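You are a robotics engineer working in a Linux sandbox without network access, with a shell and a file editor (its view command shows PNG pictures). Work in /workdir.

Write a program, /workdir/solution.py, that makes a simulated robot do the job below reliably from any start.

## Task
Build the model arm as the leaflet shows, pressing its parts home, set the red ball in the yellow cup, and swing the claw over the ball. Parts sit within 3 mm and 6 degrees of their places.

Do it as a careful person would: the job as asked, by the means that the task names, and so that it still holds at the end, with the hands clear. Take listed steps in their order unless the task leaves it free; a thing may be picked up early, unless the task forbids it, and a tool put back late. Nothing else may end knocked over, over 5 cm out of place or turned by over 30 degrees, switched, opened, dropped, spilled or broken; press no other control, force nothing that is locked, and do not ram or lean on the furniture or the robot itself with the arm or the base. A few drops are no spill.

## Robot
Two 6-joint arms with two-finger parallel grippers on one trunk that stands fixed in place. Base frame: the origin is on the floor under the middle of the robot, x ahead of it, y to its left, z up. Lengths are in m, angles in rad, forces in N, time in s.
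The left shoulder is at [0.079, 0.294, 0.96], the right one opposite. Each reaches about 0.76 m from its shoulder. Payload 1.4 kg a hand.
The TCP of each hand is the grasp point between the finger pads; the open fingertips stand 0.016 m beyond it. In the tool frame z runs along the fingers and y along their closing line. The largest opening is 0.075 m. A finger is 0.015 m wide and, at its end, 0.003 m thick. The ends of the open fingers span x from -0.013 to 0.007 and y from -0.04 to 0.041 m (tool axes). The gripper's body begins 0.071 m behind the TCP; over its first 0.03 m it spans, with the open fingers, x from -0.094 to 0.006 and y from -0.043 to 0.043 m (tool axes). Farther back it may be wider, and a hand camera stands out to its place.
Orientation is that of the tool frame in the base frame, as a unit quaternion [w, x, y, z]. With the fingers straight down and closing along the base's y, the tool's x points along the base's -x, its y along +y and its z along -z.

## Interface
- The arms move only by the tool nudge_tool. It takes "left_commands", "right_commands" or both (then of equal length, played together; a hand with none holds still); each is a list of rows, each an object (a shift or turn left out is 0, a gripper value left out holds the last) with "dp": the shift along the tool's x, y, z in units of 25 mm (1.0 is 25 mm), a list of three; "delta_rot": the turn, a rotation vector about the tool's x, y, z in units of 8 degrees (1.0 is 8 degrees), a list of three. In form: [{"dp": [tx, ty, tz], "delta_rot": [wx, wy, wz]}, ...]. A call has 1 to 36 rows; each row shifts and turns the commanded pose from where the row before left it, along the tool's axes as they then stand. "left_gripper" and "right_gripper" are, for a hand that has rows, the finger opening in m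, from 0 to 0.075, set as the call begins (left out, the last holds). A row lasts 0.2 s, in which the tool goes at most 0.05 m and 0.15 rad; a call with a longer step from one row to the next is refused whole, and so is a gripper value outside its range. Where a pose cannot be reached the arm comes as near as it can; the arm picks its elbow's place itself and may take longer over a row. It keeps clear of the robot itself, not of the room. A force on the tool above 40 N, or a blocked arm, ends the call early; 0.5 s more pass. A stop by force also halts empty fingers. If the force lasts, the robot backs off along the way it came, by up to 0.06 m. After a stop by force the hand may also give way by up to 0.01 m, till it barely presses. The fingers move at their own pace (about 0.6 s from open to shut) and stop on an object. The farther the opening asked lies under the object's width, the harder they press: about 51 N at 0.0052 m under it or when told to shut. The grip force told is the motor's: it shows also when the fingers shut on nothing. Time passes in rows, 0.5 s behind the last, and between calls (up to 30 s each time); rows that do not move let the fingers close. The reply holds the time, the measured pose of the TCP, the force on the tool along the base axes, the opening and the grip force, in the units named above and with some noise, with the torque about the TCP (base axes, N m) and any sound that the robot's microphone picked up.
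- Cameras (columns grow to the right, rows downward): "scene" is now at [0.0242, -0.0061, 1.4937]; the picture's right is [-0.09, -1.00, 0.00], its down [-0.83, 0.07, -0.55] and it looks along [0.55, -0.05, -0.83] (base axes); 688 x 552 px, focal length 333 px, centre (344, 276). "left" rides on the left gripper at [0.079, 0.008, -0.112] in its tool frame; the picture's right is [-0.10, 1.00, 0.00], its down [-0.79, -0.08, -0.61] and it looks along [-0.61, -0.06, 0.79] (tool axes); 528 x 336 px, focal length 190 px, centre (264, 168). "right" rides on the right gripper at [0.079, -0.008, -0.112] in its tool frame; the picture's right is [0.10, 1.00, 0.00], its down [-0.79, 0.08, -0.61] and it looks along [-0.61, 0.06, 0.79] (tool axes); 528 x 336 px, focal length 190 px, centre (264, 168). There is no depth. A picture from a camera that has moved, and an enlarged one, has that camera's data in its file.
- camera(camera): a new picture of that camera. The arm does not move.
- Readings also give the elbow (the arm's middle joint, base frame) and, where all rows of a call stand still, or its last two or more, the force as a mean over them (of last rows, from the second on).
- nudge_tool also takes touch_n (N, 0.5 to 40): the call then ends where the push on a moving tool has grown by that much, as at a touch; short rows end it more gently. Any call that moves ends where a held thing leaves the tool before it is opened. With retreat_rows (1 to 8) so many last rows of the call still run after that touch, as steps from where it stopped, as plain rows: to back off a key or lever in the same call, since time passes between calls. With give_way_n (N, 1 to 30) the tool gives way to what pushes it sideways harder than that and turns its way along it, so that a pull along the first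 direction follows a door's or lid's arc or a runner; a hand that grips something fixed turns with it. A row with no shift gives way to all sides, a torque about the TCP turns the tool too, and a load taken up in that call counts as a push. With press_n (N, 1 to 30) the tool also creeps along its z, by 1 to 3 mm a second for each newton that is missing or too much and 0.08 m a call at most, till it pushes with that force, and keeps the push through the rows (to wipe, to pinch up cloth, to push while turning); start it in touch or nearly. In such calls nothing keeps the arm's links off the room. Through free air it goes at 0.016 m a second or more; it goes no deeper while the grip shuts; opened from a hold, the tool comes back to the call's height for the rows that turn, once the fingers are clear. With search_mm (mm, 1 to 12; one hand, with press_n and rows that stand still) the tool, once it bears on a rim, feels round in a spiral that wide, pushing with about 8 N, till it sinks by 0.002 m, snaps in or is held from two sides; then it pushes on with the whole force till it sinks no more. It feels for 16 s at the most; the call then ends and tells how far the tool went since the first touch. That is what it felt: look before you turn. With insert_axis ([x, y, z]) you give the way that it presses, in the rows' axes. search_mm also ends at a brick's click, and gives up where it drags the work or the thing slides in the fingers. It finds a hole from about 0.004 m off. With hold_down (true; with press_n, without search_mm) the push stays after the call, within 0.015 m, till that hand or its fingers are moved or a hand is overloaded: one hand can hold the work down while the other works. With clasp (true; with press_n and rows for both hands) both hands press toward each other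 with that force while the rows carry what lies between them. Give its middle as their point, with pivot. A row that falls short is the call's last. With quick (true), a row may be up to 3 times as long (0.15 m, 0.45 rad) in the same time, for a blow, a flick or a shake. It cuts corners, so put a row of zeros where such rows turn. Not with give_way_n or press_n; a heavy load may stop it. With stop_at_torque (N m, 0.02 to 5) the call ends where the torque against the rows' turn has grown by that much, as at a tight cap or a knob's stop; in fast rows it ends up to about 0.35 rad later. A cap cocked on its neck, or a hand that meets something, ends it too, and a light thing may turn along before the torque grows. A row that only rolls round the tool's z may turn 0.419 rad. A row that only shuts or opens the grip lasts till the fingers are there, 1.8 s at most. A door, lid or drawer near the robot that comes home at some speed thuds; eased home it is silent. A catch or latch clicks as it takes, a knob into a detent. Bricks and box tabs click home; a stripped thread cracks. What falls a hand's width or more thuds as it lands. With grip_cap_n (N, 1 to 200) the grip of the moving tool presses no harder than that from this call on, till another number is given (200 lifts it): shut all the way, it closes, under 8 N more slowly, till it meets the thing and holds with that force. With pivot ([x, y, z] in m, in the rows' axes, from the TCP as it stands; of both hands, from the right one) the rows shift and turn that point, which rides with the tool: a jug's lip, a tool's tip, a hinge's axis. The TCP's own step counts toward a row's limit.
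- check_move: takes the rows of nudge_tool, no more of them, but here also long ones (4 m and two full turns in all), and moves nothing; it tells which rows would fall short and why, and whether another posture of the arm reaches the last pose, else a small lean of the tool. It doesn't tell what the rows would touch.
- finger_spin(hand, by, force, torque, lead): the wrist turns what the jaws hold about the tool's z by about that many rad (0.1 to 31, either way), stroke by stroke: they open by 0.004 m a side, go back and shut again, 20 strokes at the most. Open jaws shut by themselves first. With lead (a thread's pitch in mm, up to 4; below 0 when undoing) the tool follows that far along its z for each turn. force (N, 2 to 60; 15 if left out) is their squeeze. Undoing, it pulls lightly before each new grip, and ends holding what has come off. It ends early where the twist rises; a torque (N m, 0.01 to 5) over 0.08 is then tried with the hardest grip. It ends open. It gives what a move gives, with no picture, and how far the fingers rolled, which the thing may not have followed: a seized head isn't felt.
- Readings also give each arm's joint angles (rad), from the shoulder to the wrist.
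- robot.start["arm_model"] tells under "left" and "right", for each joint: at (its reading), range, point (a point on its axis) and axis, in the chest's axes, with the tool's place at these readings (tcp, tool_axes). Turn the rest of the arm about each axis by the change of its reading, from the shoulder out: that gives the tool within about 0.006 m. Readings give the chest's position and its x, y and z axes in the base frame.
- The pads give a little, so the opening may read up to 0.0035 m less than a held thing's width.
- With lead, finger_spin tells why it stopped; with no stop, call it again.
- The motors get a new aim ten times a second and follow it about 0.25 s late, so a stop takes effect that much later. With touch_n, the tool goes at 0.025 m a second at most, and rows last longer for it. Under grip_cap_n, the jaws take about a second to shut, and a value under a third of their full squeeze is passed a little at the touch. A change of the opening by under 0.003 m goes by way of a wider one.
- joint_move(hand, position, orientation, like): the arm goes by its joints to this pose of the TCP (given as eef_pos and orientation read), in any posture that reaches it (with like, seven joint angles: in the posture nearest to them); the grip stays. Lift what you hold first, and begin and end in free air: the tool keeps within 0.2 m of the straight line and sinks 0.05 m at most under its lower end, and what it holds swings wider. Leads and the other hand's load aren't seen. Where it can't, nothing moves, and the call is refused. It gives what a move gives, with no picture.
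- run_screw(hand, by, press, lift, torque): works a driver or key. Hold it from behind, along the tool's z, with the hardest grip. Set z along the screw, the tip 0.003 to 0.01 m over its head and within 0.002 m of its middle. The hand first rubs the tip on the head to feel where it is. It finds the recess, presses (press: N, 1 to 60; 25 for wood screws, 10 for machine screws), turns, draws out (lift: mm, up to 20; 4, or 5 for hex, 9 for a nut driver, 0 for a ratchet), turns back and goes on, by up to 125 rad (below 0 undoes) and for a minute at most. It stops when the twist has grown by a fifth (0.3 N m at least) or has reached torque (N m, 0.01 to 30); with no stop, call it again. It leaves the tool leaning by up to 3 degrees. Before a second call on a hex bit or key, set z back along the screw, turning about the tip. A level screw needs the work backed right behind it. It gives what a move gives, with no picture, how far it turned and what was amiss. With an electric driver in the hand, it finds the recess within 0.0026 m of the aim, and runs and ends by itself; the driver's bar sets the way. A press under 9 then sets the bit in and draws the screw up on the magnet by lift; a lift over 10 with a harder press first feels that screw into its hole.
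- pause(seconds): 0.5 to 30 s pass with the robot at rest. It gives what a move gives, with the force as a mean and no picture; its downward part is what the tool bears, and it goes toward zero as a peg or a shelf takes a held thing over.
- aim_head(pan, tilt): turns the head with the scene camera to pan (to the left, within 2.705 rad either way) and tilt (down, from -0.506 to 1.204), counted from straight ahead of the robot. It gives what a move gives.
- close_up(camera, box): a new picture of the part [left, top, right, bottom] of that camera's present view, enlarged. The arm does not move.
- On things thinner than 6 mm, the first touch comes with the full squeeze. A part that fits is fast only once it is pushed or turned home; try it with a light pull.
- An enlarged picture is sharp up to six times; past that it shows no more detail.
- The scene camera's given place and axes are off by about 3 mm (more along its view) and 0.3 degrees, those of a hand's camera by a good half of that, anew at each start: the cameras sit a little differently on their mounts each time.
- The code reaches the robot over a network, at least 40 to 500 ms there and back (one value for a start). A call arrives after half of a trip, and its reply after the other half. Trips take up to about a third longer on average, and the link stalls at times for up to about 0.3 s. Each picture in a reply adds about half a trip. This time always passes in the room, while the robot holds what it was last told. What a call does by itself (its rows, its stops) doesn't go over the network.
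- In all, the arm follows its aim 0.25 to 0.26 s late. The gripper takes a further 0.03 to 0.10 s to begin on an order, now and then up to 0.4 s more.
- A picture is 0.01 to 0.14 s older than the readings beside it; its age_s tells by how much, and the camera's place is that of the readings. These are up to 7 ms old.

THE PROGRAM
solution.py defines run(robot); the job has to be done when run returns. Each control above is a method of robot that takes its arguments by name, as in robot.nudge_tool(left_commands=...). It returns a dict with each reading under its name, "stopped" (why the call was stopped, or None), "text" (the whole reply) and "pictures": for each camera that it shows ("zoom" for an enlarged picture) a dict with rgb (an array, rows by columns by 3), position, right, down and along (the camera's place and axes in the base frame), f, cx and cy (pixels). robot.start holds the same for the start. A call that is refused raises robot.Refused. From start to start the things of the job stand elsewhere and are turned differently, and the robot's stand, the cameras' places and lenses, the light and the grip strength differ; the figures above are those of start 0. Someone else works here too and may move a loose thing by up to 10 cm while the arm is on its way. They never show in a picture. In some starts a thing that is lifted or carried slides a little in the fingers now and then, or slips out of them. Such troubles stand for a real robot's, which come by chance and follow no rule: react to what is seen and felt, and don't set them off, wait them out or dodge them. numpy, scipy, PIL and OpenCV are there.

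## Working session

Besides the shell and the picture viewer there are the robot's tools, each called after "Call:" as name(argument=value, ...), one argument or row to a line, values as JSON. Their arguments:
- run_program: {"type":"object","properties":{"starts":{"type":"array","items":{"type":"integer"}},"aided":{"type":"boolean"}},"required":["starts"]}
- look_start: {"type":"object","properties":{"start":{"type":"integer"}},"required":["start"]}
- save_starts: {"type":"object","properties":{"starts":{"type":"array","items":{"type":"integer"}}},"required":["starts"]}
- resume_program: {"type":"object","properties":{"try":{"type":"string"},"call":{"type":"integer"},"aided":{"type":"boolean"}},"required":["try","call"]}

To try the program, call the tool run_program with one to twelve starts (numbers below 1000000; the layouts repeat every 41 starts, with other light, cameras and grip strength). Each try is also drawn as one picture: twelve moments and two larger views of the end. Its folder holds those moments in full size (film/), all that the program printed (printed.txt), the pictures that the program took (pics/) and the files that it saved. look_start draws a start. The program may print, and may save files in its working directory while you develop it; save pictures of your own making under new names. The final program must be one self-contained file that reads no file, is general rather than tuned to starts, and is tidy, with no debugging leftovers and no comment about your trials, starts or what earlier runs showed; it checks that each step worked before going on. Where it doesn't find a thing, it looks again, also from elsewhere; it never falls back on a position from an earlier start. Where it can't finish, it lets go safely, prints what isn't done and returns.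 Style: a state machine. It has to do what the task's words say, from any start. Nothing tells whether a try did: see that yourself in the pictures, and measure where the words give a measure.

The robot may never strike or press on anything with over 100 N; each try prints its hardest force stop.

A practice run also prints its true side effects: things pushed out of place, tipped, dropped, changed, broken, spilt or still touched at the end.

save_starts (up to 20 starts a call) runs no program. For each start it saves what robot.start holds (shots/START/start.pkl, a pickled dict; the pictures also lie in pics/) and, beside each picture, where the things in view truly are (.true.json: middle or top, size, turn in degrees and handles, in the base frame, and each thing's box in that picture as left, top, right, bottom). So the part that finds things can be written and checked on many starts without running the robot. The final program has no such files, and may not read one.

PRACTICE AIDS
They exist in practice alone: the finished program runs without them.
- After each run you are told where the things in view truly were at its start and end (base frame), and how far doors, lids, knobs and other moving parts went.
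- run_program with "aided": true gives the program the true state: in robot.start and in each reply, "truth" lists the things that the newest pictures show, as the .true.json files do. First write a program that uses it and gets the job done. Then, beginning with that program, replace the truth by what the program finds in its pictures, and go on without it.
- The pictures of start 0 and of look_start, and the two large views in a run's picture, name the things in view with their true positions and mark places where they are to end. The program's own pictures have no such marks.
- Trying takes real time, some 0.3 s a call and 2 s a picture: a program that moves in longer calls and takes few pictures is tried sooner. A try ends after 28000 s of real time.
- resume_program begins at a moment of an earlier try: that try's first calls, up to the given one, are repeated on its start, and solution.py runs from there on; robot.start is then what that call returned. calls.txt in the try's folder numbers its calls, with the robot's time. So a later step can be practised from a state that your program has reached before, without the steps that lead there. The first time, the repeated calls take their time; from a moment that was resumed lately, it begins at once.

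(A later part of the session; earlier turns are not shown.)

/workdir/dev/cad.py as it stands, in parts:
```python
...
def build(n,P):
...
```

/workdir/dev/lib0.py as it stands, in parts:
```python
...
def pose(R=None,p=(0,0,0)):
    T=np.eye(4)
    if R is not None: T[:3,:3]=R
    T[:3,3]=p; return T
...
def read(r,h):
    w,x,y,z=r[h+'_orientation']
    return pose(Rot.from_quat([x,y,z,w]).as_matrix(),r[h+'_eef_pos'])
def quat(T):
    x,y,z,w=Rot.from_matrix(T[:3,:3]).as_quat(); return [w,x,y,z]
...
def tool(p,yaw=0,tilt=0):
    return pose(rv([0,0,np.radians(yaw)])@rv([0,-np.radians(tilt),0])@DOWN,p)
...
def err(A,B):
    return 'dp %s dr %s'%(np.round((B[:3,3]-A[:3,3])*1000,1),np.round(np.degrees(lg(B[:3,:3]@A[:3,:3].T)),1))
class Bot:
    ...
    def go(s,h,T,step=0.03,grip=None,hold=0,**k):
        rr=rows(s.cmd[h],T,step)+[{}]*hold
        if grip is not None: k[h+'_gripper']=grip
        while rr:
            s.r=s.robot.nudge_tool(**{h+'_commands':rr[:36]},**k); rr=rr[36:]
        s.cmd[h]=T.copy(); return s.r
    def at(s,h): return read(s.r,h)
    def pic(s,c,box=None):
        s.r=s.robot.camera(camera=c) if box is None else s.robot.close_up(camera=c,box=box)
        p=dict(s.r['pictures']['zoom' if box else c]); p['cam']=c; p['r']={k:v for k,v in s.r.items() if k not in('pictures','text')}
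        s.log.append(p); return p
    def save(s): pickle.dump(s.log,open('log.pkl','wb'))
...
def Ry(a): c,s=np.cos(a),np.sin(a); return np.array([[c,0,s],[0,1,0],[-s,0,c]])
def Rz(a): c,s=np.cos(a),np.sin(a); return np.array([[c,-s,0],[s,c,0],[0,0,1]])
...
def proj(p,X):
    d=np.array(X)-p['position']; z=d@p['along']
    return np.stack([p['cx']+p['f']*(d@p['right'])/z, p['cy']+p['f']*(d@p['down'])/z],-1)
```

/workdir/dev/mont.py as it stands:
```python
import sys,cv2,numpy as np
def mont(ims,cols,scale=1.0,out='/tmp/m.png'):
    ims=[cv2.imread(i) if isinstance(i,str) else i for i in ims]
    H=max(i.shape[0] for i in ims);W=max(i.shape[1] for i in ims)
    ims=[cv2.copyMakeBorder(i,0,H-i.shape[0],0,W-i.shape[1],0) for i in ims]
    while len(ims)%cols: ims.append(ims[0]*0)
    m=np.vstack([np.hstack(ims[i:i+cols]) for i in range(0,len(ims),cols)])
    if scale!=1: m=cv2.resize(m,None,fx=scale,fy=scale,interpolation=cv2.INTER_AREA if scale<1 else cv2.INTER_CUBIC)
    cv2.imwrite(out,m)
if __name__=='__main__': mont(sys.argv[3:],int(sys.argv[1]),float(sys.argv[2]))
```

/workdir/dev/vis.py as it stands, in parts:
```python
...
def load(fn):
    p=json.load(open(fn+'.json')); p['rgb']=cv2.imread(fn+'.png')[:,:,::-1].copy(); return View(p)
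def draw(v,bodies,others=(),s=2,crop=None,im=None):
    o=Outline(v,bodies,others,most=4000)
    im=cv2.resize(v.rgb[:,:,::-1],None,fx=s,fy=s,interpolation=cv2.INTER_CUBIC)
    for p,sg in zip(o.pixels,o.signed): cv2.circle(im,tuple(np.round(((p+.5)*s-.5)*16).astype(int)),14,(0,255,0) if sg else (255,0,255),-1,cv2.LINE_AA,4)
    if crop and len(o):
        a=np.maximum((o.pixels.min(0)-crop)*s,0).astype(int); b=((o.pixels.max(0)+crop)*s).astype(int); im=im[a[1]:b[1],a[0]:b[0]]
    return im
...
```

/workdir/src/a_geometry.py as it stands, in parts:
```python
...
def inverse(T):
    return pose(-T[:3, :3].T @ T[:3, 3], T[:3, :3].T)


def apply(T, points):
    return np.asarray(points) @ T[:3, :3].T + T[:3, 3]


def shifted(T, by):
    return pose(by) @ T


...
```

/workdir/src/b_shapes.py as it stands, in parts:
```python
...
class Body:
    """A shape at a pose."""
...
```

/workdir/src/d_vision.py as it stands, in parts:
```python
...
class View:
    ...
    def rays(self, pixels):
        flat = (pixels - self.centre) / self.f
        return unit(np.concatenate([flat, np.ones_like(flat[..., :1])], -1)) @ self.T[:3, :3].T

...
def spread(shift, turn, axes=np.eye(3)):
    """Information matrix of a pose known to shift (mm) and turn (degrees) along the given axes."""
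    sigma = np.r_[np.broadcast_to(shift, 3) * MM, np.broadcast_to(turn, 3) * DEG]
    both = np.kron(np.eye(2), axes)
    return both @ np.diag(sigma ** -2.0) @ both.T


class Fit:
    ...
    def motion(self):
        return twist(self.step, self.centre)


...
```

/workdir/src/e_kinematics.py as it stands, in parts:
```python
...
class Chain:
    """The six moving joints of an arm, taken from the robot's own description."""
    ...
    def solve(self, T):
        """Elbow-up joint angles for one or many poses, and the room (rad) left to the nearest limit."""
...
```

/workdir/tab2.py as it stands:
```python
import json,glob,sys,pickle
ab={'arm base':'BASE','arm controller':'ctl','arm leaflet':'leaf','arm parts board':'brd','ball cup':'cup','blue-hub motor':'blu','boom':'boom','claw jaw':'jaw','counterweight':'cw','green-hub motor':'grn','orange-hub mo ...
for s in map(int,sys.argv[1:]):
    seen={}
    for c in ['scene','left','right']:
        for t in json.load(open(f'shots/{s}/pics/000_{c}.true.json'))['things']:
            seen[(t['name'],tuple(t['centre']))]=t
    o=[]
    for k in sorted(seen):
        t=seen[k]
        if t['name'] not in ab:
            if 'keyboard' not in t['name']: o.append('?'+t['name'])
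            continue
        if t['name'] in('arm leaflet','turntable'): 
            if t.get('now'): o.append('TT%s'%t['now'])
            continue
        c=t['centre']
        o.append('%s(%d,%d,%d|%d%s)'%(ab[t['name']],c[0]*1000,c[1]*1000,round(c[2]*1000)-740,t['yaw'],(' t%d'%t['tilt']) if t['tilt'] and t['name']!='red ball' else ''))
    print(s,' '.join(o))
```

View /tmp/m.png

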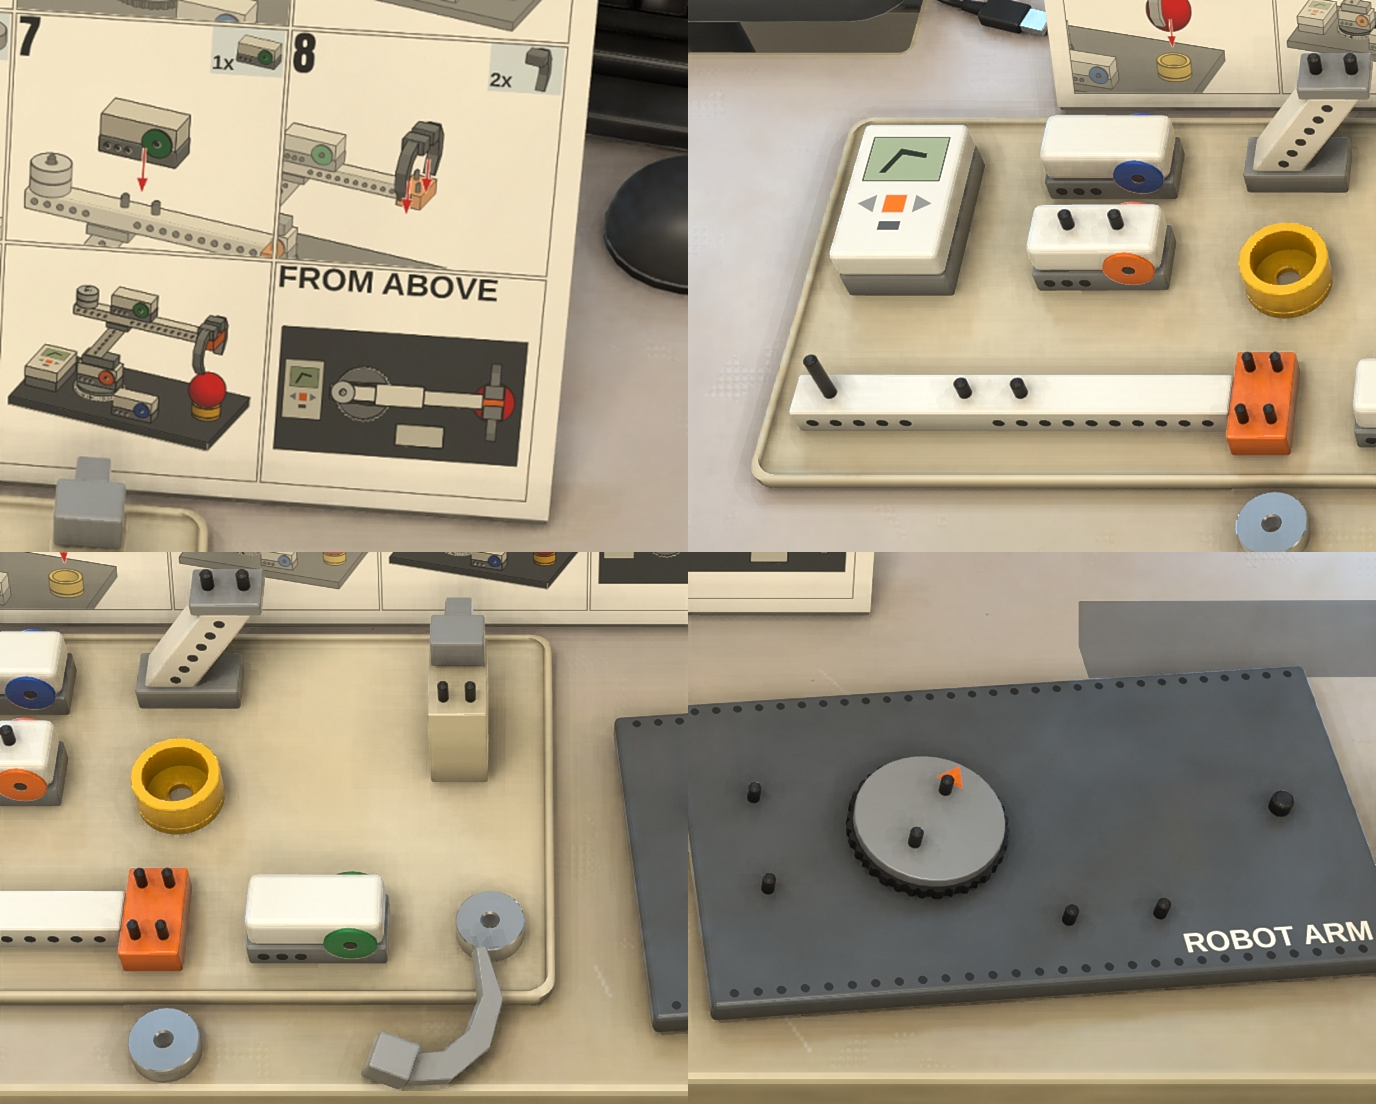

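```bash
cd /workdir && python3 tab2.py 0 1 2 3 4 5 6 7 8 9 10 11 12 13 14 15 16 17 18 19; python3 - <<'E'
import pickle
s=pickle.load(open('shots/0/start.pkl','rb'))
print(s.keys()); print(s['arm_model']['right'])
E
```

```text
0 BASE(517,-199,13|-85) ctl(575,330,21|-90) brd(540,180,34|-90) cup(545,155,15|-90) blu(606,242,21|-90) boom(476,252,27|-90) jaw(427,33,17|38 t102) jaw(602,28,39|-90 t2) cw(419,149,5|146) cw(474,13,10|-90) grn(472,87,21|-90) org(554,239,26|-90) ball(512,-410,26|-107) str(608,147,47|-90)
1 BASE(522,-425,13|-2) ctl(525,180,21|-90) cup(495,5,15|-90) blu(562,18,21|-69) boom(426,102,27|-90) jaw(420,-72,16|-175 t89) jaw(514,-292,11|6 t89) cw(516,-82,10|-72) cw(529,-214,5|-162) grn(430,-234,16|168) org(490,92,26|-90) ball(463,-566,26|-107) str(367,69,42|89)
2 BASE(512,-297,13|-92) ctl(575,230,21|-90) brd(540,80,34|-90) cup(545,55,15|-90) blu(724,210,23|178 t13) boom(476,152,27|-90) jaw(602,-72,39|-90 t2) jaw(654,-324,11|-170 t89) cw(419,-52,5|21) cw(594,-24,10|47) grn(514,-15,21|-131) org(540,142,26|-90) ball(593,-517,26|-97) str(608,47,47|-90)
3 BASE(397,-301,13|-88) ctl(425,230,21|-90) brd(390,80,34|-90) cup(336,-77,15|-17) blu(456,142,21|-90) boom(326,152,27|-90) jaw(439,-21,16|-174 t89) jaw(452,-72,39|-90 t2) cw(258,45,5|39) cw(349,10,10|15) grn(276,-287,16|-99) org(407,135,26|-81) ball(404,-518,26|-89) str(458,47,47|-90)
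4 BASE(509,-244,13|89) ctl(575,280,21|-90) brd(540,130,34|-90) cup(545,105,15|-90) blu(602,213,21|26) boom(476,202,27|-90) jaw(550,-22,39|90 t2) jaw(602,-22,39|-90 t2) cw(403,84,5|144) cw(474,-37,10|-90) grn(472,37,21|-90) org(540,192,26|-90) ball(563,-464,26|-112) str(607,87,47|105)
5 BASE(435,-200,13|-90) ctl(475,330,21|-90) brd(440,180,34|-90) cup(445,155,15|-90) blu(506,242,21|-90) boom(376,252,27|-90) jaw(303,-68,8|-6 t76) jaw(561,-317,11|-27 t89) cw(455,80,10|148) cw(562,356,5|-103) grn(372,53,21|121) org(440,242,26|-90) ball(471,-400,26|-107) str(508,147,47|-90)
6 BASE(448,-300,13|-92) ctl(459,220,21|-88) brd(430,68,34|-88) cup(436,44,15|-88) blu(489,78,21|92) boom(363,138,27|-88) jaw(518,-86,17|-167 t61) jaw(556,-326,11|-121 t89) cw(430,-47,10|21) cw(580,215,5|24) grn(365,-27,21|-88) org(427,130,26|-88) ball(423,-512,26|-104) str(498,-10,47|116)
7 BASE(435,-300,13|-90) ctl(466,220,21|-91) cup(307,-20,10|12) blu(495,132,21|-91) boom(365,144,27|-91) jaw(414,53,16|-113 t89) jaw(576,-348,11|-6 t89) cw(319,-357,5|6) cw(440,-29,10|-31) grn(359,-21,21|-91) org(429,133,26|-91) str(496,37,47|-91)
8 BASE(465,-215,13|-89) ctl(525,330,21|-90) brd(490,180,34|-90) cup(546,168,15|47) blu(556,242,21|-90) boom(426,252,27|-90) jaw(390,-27,11|94 t89) jaw(657,-203,11|153 t89) cw(367,62,5|67) cw(371,244,5|132) grn(472,37,21|-172) org(490,242,26|-90) ball(626,-360,26|-113) str(491,91,47|-5)
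9 BASE(493,-160,13|-89) ctl(539,374,21|66) brd(490,230,34|-90) cup(501,183,15|10) blu(556,292,21|-90) boom(426,302,27|-90) jaw(485,78,16|26 t89) jaw(654,-189,11|162 t89) cw(369,82,5|-106) cw(370,207,5|-169) grn(422,137,21|-90) ?link lead second plug org(490,292,26|-90) ball(459,-361,26|-108) str(561,124,47|-112)
10 BASE(534,-361,13|-86) ctl(549,177,21|-176) brd(540,30,34|-90) cup(537,2,15|-118) blu(606,92,21|-90) boom(476,102,27|-90) jaw(499,-178,14|90 t89) jaw(605,-20,16|-110 t89) cw(425,-49,5|-158) cw(699,-403,5|23) grn(472,-63,21|-90) org(548,83,26|-107) ball(567,-567,26|-89) str(663,174,42|71)
11 BASE(428,-194,13|-87) ctl(475,330,21|-90) brd(440,180,34|-90) cup(445,155,15|-90) blu(573,349,16|-143) boom(376,252,27|-90) jaw(326,78,14|0 t89) jaw(575,-233,11|-120 t89) cw(374,13,10|-90) cw(488,74,10|176) grn(321,174,16|-91) org(440,242,26|-90) ball(395,-406,26|-112) str(509,8,48|-119 t2)
12 BASE(544,-209,13|-88) ctl(575,330,21|-90) cup(552,159,15|-40) blu(600,272,21|6) boom(476,252,27|-90) jaw(522,42,16|-147 t89) jaw(695,-199,11|112 t89) cw(419,-190,5|64) cw(421,-21,5|165) grn(472,87,21|-90) org(540,242,26|-90) ball(551,-414,26|-99) str(608,147,47|-90)
13 BASE(461,-144,13|-88) ctl(525,380,21|-90) brd(490,230,34|-90) cup(498,182,15|39) blu(556,292,21|-90) boom(426,302,27|-90) jaw(500,78,39|90 t2) jaw(552,78,39|-90 t2) cw(424,63,10|-90) cw(530,124,10|-103) grn(422,137,21|-90) org(490,292,26|-90) ball(542,-348,26|-91) str(558,197,47|-90)
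14 BASE(407,-272,13|-90) ctl(493,264,21|-83) cup(445,105,15|-90) blu(506,192,21|-90) boom(376,202,27|-90) jaw(505,-74,14|90 t91) jaw(597,-292,11|-46 t89) cw(313,-67,5|-137) cw(398,-35,10|-8) grn(409,34,21|168) org(440,192,26|-90) ball(579,-421,26|-53) str(508,97,47|-90)
15 BASE(433,-210,13|-89) ctl(475,330,21|-90) brd(440,180,34|-90) cup(386,92,15|71) blu(506,242,21|-90) boom(376,252,27|-90) jaw(475,-15,17|-28 t90) jaw(616,-258,11|17 t89) cw(318,-85,5|171) cw(452,86,10|93) grn(319,88,16|100) org(440,242,26|-90) ball(462,-416,26|-86) str(506,132,47|102)
16 BASE(463,-297,13|-86) ctl(525,230,21|-90) brd(490,80,34|-90) cup(624,246,10|83) blu(498,66,21|-68) boom(426,152,27|-90) jaw(560,142,17|68 t92) jaw(571,-78,16|180 t89) cw(490,-11,10|-90) cw(500,175,10|-165) grn(422,-13,21|-90) org(369,-6,21|90) ball(525,-512,26|-90) str(558,47,47|-90)
17 BASE(479,-255,13|-91) ctl(510,280,21|-89) cup(482,104,15|-89) blu(542,192,21|-89) boom(412,201,27|-89) jaw(488,-23,39|91 t2) jaw(540,-22,39|-89 t2) cw(365,-215,5|-98) cw(478,38,10|-89) grn(434,2,21|89) org(476,191,26|-89) ball(449,-457,26|-103) str(545,97,47|-89)
18 BASE(535,-240,13|-88) ctl(575,280,21|-90) brd(540,130,34|-90) cup(545,105,15|-90) blu(591,210,21|80) boom(476,202,27|-90) jaw(489,-14,16|-78 t89) jaw(550,-22,39|90 t2) cw(408,50,5|-36) cw(695,-299,5|113) grn(412,146,16|86) org(526,187,26|-90) ball(538,-458,26|-78) str(604,94,47|99)
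19 BASE(545,-217,13|-89) ctl(575,330,21|-90) brd(540,180,34|-90) cup(557,157,15|-164) blu(606,242,21|-90) boom(467,257,27|-89) jaw(550,28,39|90 t2) jaw(602,28,39|-90 t2) cw(417,48,5|0) cw(580,84,10|90) grn(479,49,21|-24) org(540,242,26|-90) ball(570,-418,26|-90) str(608,147,47|-90)
dict_keys(['stopped', 'text', 'time', 'left_eef_pos', 'left_orientation', 'left_force', 'left_ft_torque', 'left_width', 'left_grasp_force', 'left_joint angles', 'left_elbow', 'right_eef_pos', 'right_orientation', 'right_force', 'right_ft_torque', 'right_width', 'right_grasp_force', 'right_joint angles', 'right_elbow', 'chest position', 'chest axes', 'head pan, tilt', 'pictures', 'arm_model'])
{'at': [0.59725, 0.35692, 0.0, 1.46712, 1.30149, 1.58528, 0.5798], 'range': [[-2.58309, 3.01942], [-1.53589, 2.05949], [0.0, 0.0], [0.03491, 3.05433], [-1.53589, 1.53589], [0.03491, 3.10669], [-2.05949, 2.05949]], 'point': [[0.06, -0.3, -0.0409], [0.0765, -0.2887, 0.0], [0.0765, -0.2887, 0.0], [0.1528, -0.2369, 0.2474], [0.3613, -0.095, 0.2441], [0.395, -0.0721, 0.1707], [0.3631, -0.0945, 0.1348]], 'axis': [[0.0, 0.0, 1.0], [-0.5624, 0.8269, 0.0], [0.0, 0.0, 0.0], [-0.5624, 0.8269, 0.0], [-0.5624, 0.8269, 0.0], [-0.8268, -0.5623, -0.0161], [0.0215, -0.003, -0.9998]], 'slides': [False, False, False, False, False, False, False], 'tcp': [0.3219, -0.0956, 0.0029], 'tool_axes': [[-0.9996, -0.0173, -0.0214], [-0.0173, 0.9998, -0.0033], [0.0215, -0.003, -0.9998]]}
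```

```bash
cd /workdir && cat > dev/e10.py <<'E'
def side(p,a,roll=0):
    z=np.array([np.cos(np.radians(a)),np.sin(np.radians(a)),0]); x=np.array([0,0,-1.]); 
    return pose(np.array([x,np.cross(z,x),z]).T@Rz(np.radians(roll)),p)
def run(robot):
    b=Bot(robot)
    def jm(h,T):
        b.r=robot.joint_move(hand=h,position=list(T[:3,3]),orientation=quat(T)); b.cmd[h]=T.copy()
    robot.aim_head(pan=0.1,tilt=0.95)
    R=side([0.40,-0.06,1.04],80); L=side([0.41,0.05,1.02],-80)
    jm('right',R)
    def scene(h,half=57):
        p=b.pic('scene'); c=proj(p,b.at(h)[:3,3]-0.05*b.at(h)[:3,2]); b.pic('scene',[c[0]-half*1.25,c[1]-half,c[0]+half*1.25,c[1]+half])
    for roll,w in((0,0.075),(90,0.075),(-90,0.03),(0,0.0)):
        jm('left',side([0.41,0.05,1.02],-80,roll)); b.go('left',b.cmd['left'],grip=w,hold=3); scene('left'); b.pic('right'); b.pic('left')
    parts=[('ctl',.575,.33,.766,0,15,.07),('org',.554,.239,.765,-90,0,.05),('blu',.606,.242,.765,-90,0,.05),('boom',.476,.293,.755,-90,0,.05),('grn',.472,.087,.765,-90,0,.055),('cup',.545,.155,.760,-45,10,.065),('str',.608,.147,.785,-90,0,.05)]
    for n,x,y,z,yaw,tilt,w in parts:
        G=tool([x,y,z+0.006],yaw,tilt)
        if n in('blu','str'): G[:3,:3]=Ry(-np.radians(8))@G[:3,:3]
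        up=G.copy(); up[2,3]+=0.08
        try:
            jm('left',up); b.go('left',up,grip=w,hold=2); b.pic('left',[132,20,396,188])
            b.go('left',G,0.015,hold=1); print(n,err(G,b.at('left')),b.r['left_force'],b.r['stopped'])
            b.go('left',G,grip=0.0,hold=3); print(' w',b.r['left_width'],b.r['left_grasp_force'],b.r['text'][-200:].replace('\n','|'))
            b.pic('left',[132,20,396,188])
            b.go('left',up,0.02); b.pic('left',[132,20,396,188])
            jm('left',L if n!='str' else side([0.41,0.07,1.02],-80)); b.pic('right',[132,0,396,168]); b.pic('left',[132,20,396,188])
            jm('left',up); b.go('left',G,0.015,hold=1); b.go('left',G,grip=w,hold=3); b.go('left',up,0.02)
        except robot.Refused as e: print(n,'refused',e)
    b.save()
E
cat dev/lib0.py dev/e10.py > solution.py; python3 - <<'E'
exec(open('/workdir/dev/vis.py').read()); exec(open('/workdir/src/e_kinematics.py').read())
st=pickle.load(open('/workdir/shots/0/start.pkl','rb')); C={h:Chain(st,h) for h in('left','right')}
ns={}; exec(open('/workdir/solution.py').read(),ns)
print(C['left'].points,C['left'].home,C['left'].wrist)
print(C['right'].solve(ns['side']([0.40,-0.06,1.04],80)),C['left'].solve(ns['side']([0.41,0.05,1.02],-80)))
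for n,x,y,z,yaw,tilt,w in [('ctl',.575,.33,.766,0,15,.07),('org',.554,.239,.765,-90,0,.05),('blu',.606,.242,.765,-90,0,.05),('boom',.476,.293,.755,-90,0,.05),('grn',.472,.087,.765,-90,0,.055),('cup',.545,.155,.760,-45,10,.065),('str',.608,.147,.785,-90,0,.05)]:
    G=ns['tool']([x,y,z],yaw,tilt)
    if n in('blu','str'): G[:3,:3]=ns['Ry'](-np.radians(8))@G[:3,:3]
    print(n,C['left'].solve(G)[1],C['left'].solve(shifted(G,(0,0,.086)))[1])
E
```

```text
[[ 0.06    0.3     0.9189]
 [ 0.08    0.3     0.9598]
 [ 0.08    0.3     1.2238]
 [ 0.0201  0.3     1.4688]
 [-0.0195  0.3     1.5428]
 [ 0.0201  0.2648  1.5428]] [[ 1.      0.      0.      0.0641]
 [-0.      0.     -1.      0.1337]
 [ 0.      1.     -0.      1.5428]
 [ 0.      0.      0.      1.    ]] [-0.044  -0.     -0.1663]
(array([ 0.2404,  0.0607,  2.3355, -0.8253,  0.415 ,  0.    ]), array(0.1031)) (array([ 0.2623,  0.1556,  2.3254, -0.9102,  0.4368,  0.    ]), array(0.1231))
ctl 0.46657196991059563 0.27350757443401424
org 0.3744883788172267 0.16167562778906297
blu 0.12809110990991568 -1.0210532741656013
boom 0.6106397395026477 0.5561572769597511
grn 0.5550093252354109 0.2947159035165503
cup 0.34546529717861446 0.1224230894115807
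str -1.1458279877792164 -1.2830312860651918
```

```bash
cd /workdir && sed -i "s/Ry(-np.radians(8))/Ry(-np.radians(15 if n=='blu' else 24))/" dev/e10.py && cat dev/lib0.py dev/e10.py > solution.py
```

```text
(no output)
```

Call:
run_program(
  starts=[0],
  aided=true,
)

```text
start 0: the program crashed; ended at 6 s after 5 calls; force stops 0; side effects: none; picture: runs/010_start0/film.png
truly, at the start (base frame, m): arm base middle [0.517, -0.199, 0.753], turned -85.0 degrees; counterweight middle [0.419, 0.149, 0.745], turned 146.0 degrees; claw jaw middle [0.602, 0.028, 0.779], turned -90.0 degrees; counterweight middle [0.474, 0.013, 0.75], turned -90.0 degrees; claw jaw middle [0.427, 0.033, 0.757], turned 38.0 degrees; red ball middle [0.512, -0.41, 0.766], turned -107.0 degrees; arm controller middle [0.575, 0.33, 0.761], turned -90.0 degrees; blue-hub motor middle [0.606, 0.242, 0.761], turned -90.0 degrees; ball cup middle [0.545, 0.155, 0.755], turned -90.0 degrees; orange-hub motor middle [0.554, 0.239, 0.766], turned -90.0 degrees; slanted strut middle [0.608, 0.147, 0.787], turned -90.0 degrees; boom middle [0.476, 0.252, 0.767], turned -90.0 degrees; green-hub motor middle [0.472, 0.087, 0.761], turned -90.0 degrees; turntable middle [0.514, -0.154, 0.766], turned to 0.0 degrees (shut 0.0, open 100.0); arm parts board middle [0.54, 0.18, 0.774], turned -90.0 degrees; arm leaflet middle [0.745, 0.068, 0.873], turned -90.0 degrees
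truly, at the end (base frame, m): arm base middle [0.517, -0.199, 0.753], turned -85.0 degrees; counterweight middle [0.419, 0.149, 0.745], turned 146.0 degrees; claw jaw middle [0.602, 0.028, 0.779], turned -90.0 degrees; counterweight middle [0.474, 0.013, 0.75], turned -90.0 degrees; claw jaw middle [0.427, 0.033, 0.757], turned 38.0 degrees; red ball middle [0.512, -0.41, 0.766], turned -107.0 degrees; arm controller middle [0.575, 0.33, 0.761], turned -90.0 degrees; blue-hub motor middle [0.606, 0.242, 0.761], turned -90.0 degrees; ball cup middle [0.545, 0.155, 0.755], turned -90.0 degrees; orange-hub motor middle [0.554, 0.239, 0.766], turned -90.0 degrees; slanted strut middle [0.608, 0.147, 0.787], turned -90.0 degrees; boom middle [0.476, 0.252, 0.767], turned -90.0 degrees; green-hub motor middle [0.472, 0.087, 0.761], turned -90.0 degrees; turntable middle [0.514, -0.154, 0.766], turned to 0.0 degrees (shut 0.0, open 100.0); arm parts board middle [0.54, 0.18, 0.774], turned -90.0 degrees; arm leaflet middle [0.745, 0.068, 0.873], turned -90.0 degrees
truly, parts that move: turntable turns from 0 (shut) to 100 (open) degrees: 0 at the start, 0 to 0 on the way, 0 at the end
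Traceback (most recent call last):
  File "solution.py", line 87, in run
    jm('left',side([0.41,0.05,1.02],-80,roll)); b.go('left',b.cmd['left'],grip=w,hold=3); scene('left'); b.pic('right'); b.pic('left')
                                                                                          ~~~~~^^^^^^^^
  File "solution.py", line 85, in scene
    p=b.pic('scene'); c=proj(p,b.at(h)[:3,3]-0.05*b.at(h)[:3,2]); b.pic('scene',[c[0]-half*1.25,c[1]-half,c[0]+half*1.25,c[1]+half])
                               ~~~~^^^
  File "solution.py", line 33, in at
    def at(s,h): return read(s.r,h)
                        ~~~~^^^^^^^
  File "solution.py", line 11, in read
    w,x,y,z=r[h+'_orientation']
            ~^^^^^^^^^^^^^^^^^^
KeyError: 'left_orientation'
```

```bash
cd /workdir && sed -i "s/s.r=s.robot.camera(camera=c) if box is None else s.robot.close_up(camera=c,box=box)/s.r={**s.r,**(s.robot.camera(camera=c) if box is None else s.robot.close_up(camera=c,box=box))}/" dev/lib0.py && sed -i "s/b.r=robot.joint_move(hand=h,position=list(T\[:3,3\]),orientation=quat(T))/b.r={**b.r,**robot.joint_move(hand=h,position=list(T[:3,3]),orientation=quat(T))}/" dev/e10.py && cat dev/lib0.py dev/e10.py > solution.py; cat runs/010_start0/calls.txt
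```

```text
1 1.3 s aim_head
2 2.9 s joint_move
3 4.6 s joint_move
4 6.1 s nudge_tool
5 6.3 s camera
```

Call:
run_program(
  starts=[0],
  aided=true,
)

```text
start 0: the program ran to its end; ended at 138 s after 119 calls; force stops 0; side effects: none; picture: runs/011_start0/film.png
truly, at the start (base frame, m): arm base middle [0.517, -0.199, 0.753], turned -85.0 degrees; counterweight middle [0.419, 0.149, 0.745], turned 146.0 degrees; claw jaw middle [0.602, 0.028, 0.779], turned -90.0 degrees; counterweight middle [0.474, 0.013, 0.75], turned -90.0 degrees; claw jaw middle [0.427, 0.033, 0.757], turned 38.0 degrees; red ball middle [0.512, -0.41, 0.766], turned -107.0 degrees; arm controller middle [0.575, 0.33, 0.761], turned -90.0 degrees; blue-hub motor middle [0.606, 0.242, 0.761], turned -90.0 degrees; ball cup middle [0.545, 0.155, 0.755], turned -90.0 degrees; orange-hub motor middle [0.554, 0.239, 0.766], turned -90.0 degrees; slanted strut middle [0.608, 0.147, 0.787], turned -90.0 degrees; boom middle [0.476, 0.252, 0.767], turned -90.0 degrees; green-hub motor middle [0.472, 0.087, 0.761], turned -90.0 degrees; turntable middle [0.514, -0.154, 0.766], turned to 0.0 degrees (shut 0.0, open 100.0); arm parts board middle [0.54, 0.18, 0.774], turned -90.0 degrees; arm leaflet middle [0.745, 0.068, 0.873], turned -90.0 degrees
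truly, at the end (base frame, m): arm base middle [0.517, -0.199, 0.753], turned -85.0 degrees; counterweight middle [0.419, 0.149, 0.745], turned 146.0 degrees; claw jaw middle [0.602, 0.028, 0.779], turned -90.0 degrees; counterweight middle [0.474, 0.013, 0.75], turned -90.0 degrees; claw jaw middle [0.43, 0.035, 0.754], turned -19.0 degrees; blue-hub motor middle [0.608, 0.242, 0.761], turned -89.0 degrees; ball cup middle [0.545, 0.155, 0.755], turned -90.0 degrees; orange-hub motor middle [0.417, 0.313, 0.756], turned -93.0 degrees; slanted strut middle [0.587, 0.152, 0.772], turned -91.0 degrees; boom middle [0.479, 0.249, 0.767], turned -90.0 degrees; green-hub motor middle [0.47, 0.088, 0.761], turned -89.0 degrees; arm parts board middle [0.54, 0.18, 0.774], turned -90.0 degrees; arm leaflet middle [0.745, 0.068, 0.873], turned -90.0 degrees; turntable middle [0.514, -0.154, 0.766], turned to 0.0 degrees (shut 0.0, open 100.0); link lead middle [0.894, 0.366, 0.813]; spare mouse middle [0.807, -0.232, 0.758], turned -174.0 degrees
truly, parts that move: turntable turns from 0 (shut) to 100 (open) degrees: 0 at the start, 0 to 0 on the way, 0 at the end
ctl dp [ 4.4 -1.6 16. ] dr [-1.  -1.1  0.6] [0.2, 0.8, 1.0] None
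 w 0.0469 51.0 oints allow a turn about the tool's z of: [1.92, -2.094]|chest position: [-0.0001, 0.0002, 0.9598]|chest axes: [[1.0, 0.0, 0.0001], [0.0, 1.0, 0.0], [-0.0001, 0.0, 1.0]]|head pan, tilt: [0.098, 0.948]
org dp [ 2.6 -8.  15.9] dr [-1.5 -0.8  0.5] [1.3, -0.7, 2.2] None
 w 0.0264 50.9 low a turn about the tool's z of: [0.524, -0.698]|chest position: [-0.0001, 0.0001, 0.9598]|chest axes: [[1.0, 0.0, 0.0001], [0.0, 1.0, 0.0001], [-0.0001, -0.0001, 1.0]]|head pan, tilt: [0.098, 0.948]
org refused it found no way there; nothing moved
blu dp [-3.3 -4.4 17.2] dr [-1.2  2.7  0.5] [1.2, -1.1, 1.8] None
 w 0.0276 50.7 low a turn about the tool's z of: [0.524, -0.873]|chest position: [-0.0001, 0.0002, 0.9598]|chest axes: [[1.0, 0.0, 0.0001], [0.0, 1.0, 0.0001], [-0.0001, -0.0001, 1.0]]|head pan, tilt: [0.098, 0.948]
blu refused it found no way there; nothing moved
boom dp [ 3.9  0.2 12.8] dr [ 0.9 -0.7  0.6] [-0.1, -1.0, 1.7] None
 w 0.0185 50.6 low a turn about the tool's z of: [0.524, -3.665]|chest position: [-0.0001, 0.0002, 0.9598]|chest axes: [[1.0, 0.0, 0.0001], [0.0, 1.0, 0.0001], [-0.0001, -0.0001, 1.0]]|head pan, tilt: [0.098, 0.948]
grn dp [ 1.6 -4.6 14.2] dr [-1.  -0.5 -1. ] [0.1, -0.1, 1.9] None
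 w 0.0264 50.9 ints allow a turn about the tool's z of: [1.047, -3.142]|chest position: [-0.0001, 0.0002, 0.9598]|chest axes: [[1.0, 0.0, 0.0001], [0.0, 1.0, 0.0], [-0.0001, 0.0, 1.0]]|head pan, tilt: [0.098, 0.948]
cup dp [ 5.4  3.1 16.5] dr [ 0.7 -1.2 -0.4] [1.2, -0.3, 2.6] None
 w 0.0 38.9 26]|left joints allow a turn about the tool's z of: [1.571, -2.618]|chest position: [0.0, 0.0002, 0.9598]|chest axes: [[1.0, 0.0, 0.0], [0.0, 1.0, 0.0], [0.0, 0.0, 1.0]]|head pan, tilt: [0.098, 0.948]
str dp [ 2.  -5.2 16. ] dr [-1.7 -0.5  0.2] [0.7, -1.2, 1.6] None
 w 0.0213 51.1 ints allow a turn about the tool's z of: [0.698, -3.316]|chest position: [-0.0001, 0.0002, 0.9598]|chest axes: [[1.0, 0.0, 0.0001], [0.0, 1.0, 0.0], [-0.0001, 0.0, 1.0]]|head pan, tilt: [0.098, 0.948]
```

```bash
cd /workdir && ls runs/011_start0/pics/*.png | xargs -n1 basename | tr '\n' ' '; python3 dev/mont.py 3 0.8 $(ls runs/011_start0/pics/*zoom.png | head -4) $(ls runs/011_start0/pics/*right.png | tail -4)  $(ls runs/011_start0/pics/*left.png | tail -1)
```

```text
000_left.png 000_right.png 000_scene.png 006_scene.png 007_zoom.png 008_right.png 009_left.png 012_scene.png 013_zoom.png 014_right.png 015_left.png 018_scene.png 019_zoom.png 020_right.png 021_left.png 024_scene.png 025_zoom.png 026_right.png 027_left.png 030_zoom.png 034_zoom.png 036_zoom.png 039_zoom.png 040_zoom.png 048_zoom.png 052_zoom.png 054_zoom.png 059_zoom.png 063_zoom.png 065_zoom.png 070_zoom.png 073_zoom.png 076_zoom.png 078_zoom.png 079_zoom.png 088_zoom.png 091_zoom.png 094_zoom.png 096_zoom.png 097_zoom.png 106_zoom.png 110_zoom.png 112_zoom.png 114_zoom.png 115_zoom.png 124_zoom.png 127_zoom.png 130_zoom.png 132_zoom.png 133_zoom.png 
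```

View /tmp/m.png

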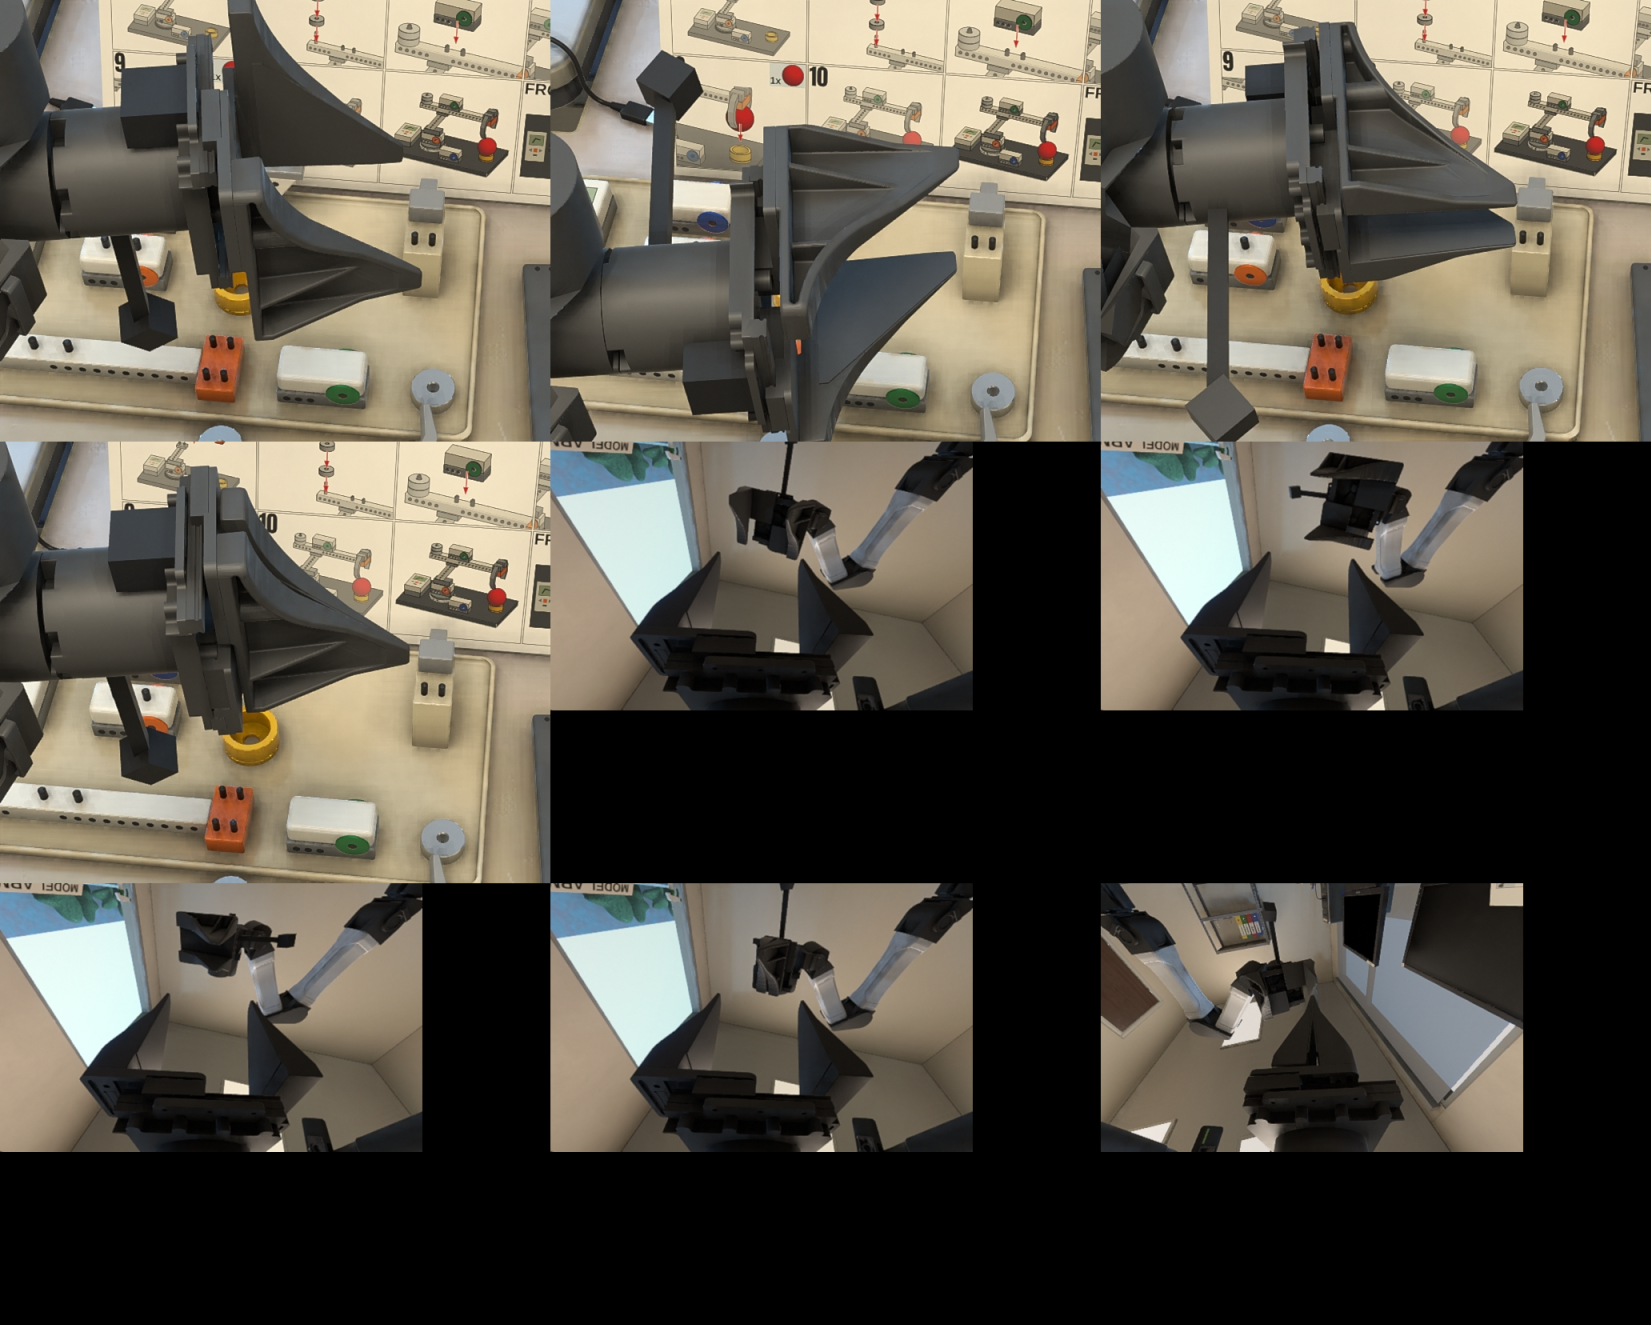

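```bash
cd /workdir && python3 dev/mont.py 3 0.9 runs/011_start0/pics/{039,078,096,132,036,054,076,094,130}_zoom.png
```

```text
(no output)
```

View /tmp/m.png

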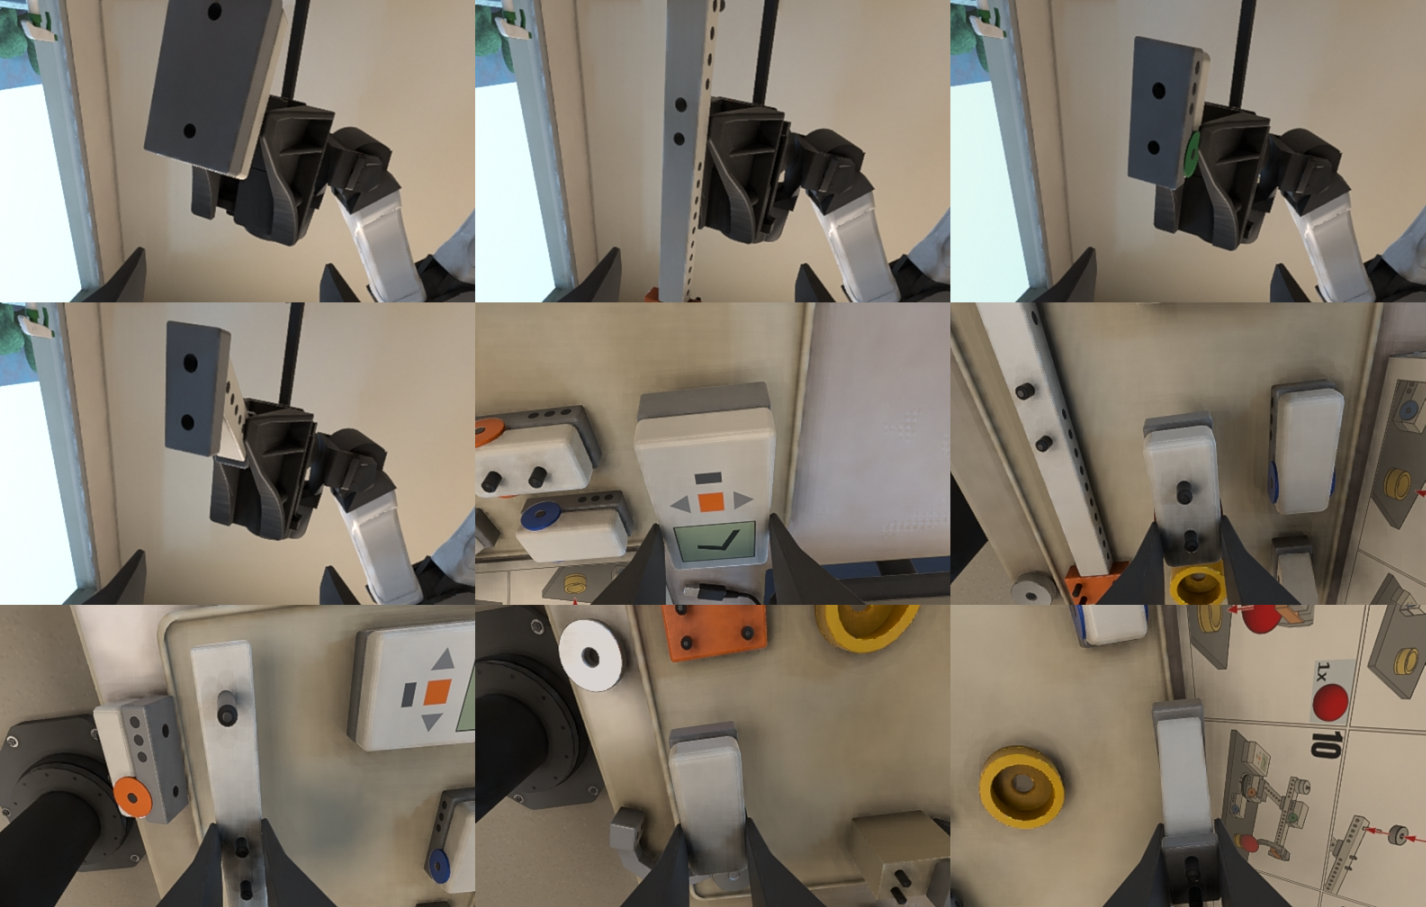

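```bash
cd /workdir && cat > /tmp/h.py <<'E'
exec(open('dev/vis.py').read())
def holes(fn,name,obj,pix,off,hs,z=0):
    v=load('runs/011_start0/pics/'+fn); pix=(np.array(pix,float)-off)/0.9
    K=np.array([[v.f,0,v.centre[0]],[0,v.f,v.centre[1]],[0,0,1]])
    ok,r,t=cv2.solvePnP(np.array(obj,float)*MM,pix,K,None,flags=cv2.SOLVEPNP_SQPNP)
    b=Body(name,build(name,P),v.T@pose(t.ravel(),rot(r.ravel())))
    f=Fit([v],[b],[],b.middle,spread(10,10),(6,4,3,3)); b.T=f.motion@b.T
    g=cv2.cvtColor(v.rgb,cv2.COLOR_RGB2GRAY).astype(float)
    for h in (np.array(hs,float)-off)/0.9:
        x,y=np.rint(h).astype(int); w=g[y-12:y+13,x-12:x+13]; th=(np.median(w)+w[10:15,10:15].mean())/2
        up=cv2.resize(w,None,fx=8,fy=8,interpolation=cv2.INTER_CUBIC); n,lab=cv2.connectedComponents((up<th).astype(np.uint8))
        c=cv2.findContours((lab==lab[100,100]).astype(np.uint8),0,1)[0][0][:,0]; px=(c+.5)/8-.5+(x-12,y-12)
        e=apply(inverse(b.T),v.eye); ry=v.rays(px)@b.T[:3,:3]; p=(e-ry*(e[2]/ry[:,2:]))[:,:2]*1000
        el=cv2.fitEllipse(p.astype(np.float32)); print(name,np.round(el[0],1),np.round(el[1],1),round(f.match,2))
    return draw(v,[b],s=2,crop=15)
ims=[holes('096_zoom','green',[(-30,14,0),(-30,-14,0),(30,-14,0),(30,14,0)],[(1135,37),(1196,46),(1176,190),(1128,176)],(950,0),[(1159,90),(1153,147)]),
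holes('132_zoom','strut',[(-32.5,12,0),(-32.5,-12,0),(15.5,-12,0),(15.5,12,0)],[(167,322),(228,326),(213,456),(165,445)],(0,302),[(190,362),(187,422)]),
holes('078_zoom','boom',[(-49,0,0),(-33,0,0),(-59,-10,7.7),(-19,-10,7.7),(-89,-10,7.7),(81,10,0),(81,-10,0)],[(681,104),(679,138),(707,84),(701,168),(716,5),(659,290),(686,296)],(475,0),[(681,104),(679,138)]),
holes('039_zoom','controller',[(0,-24,0),(0,24,0),(24,38,0),(-24,38,0),(-24,38,16)],[(214,11),(189,130),(145,149),(232,177),(247,176)],(0,0),[(214,14),(189,130)])]
mont(ims,4)
E
python3 /tmp/h.py
```

```text
green [-12.    0.3] [6.3 6.4] 0.81
green [12.2  0.3] [6.2 6.3] 0.81
strut [-19.3   0.7] [6.1 6.4] 0.51
strut [2.9 0.5] [6.1 6.4] 0.51
boom [-48.7   0.3] [6.3 6.6] 0.58
boom [-32.    0.3] [6.3 6.6] 0.58
controller [  3.8 -28.2] [5.3 8.2] 0.23
controller [ 5.3 23.4] [5.3 6.5] 0.23
```

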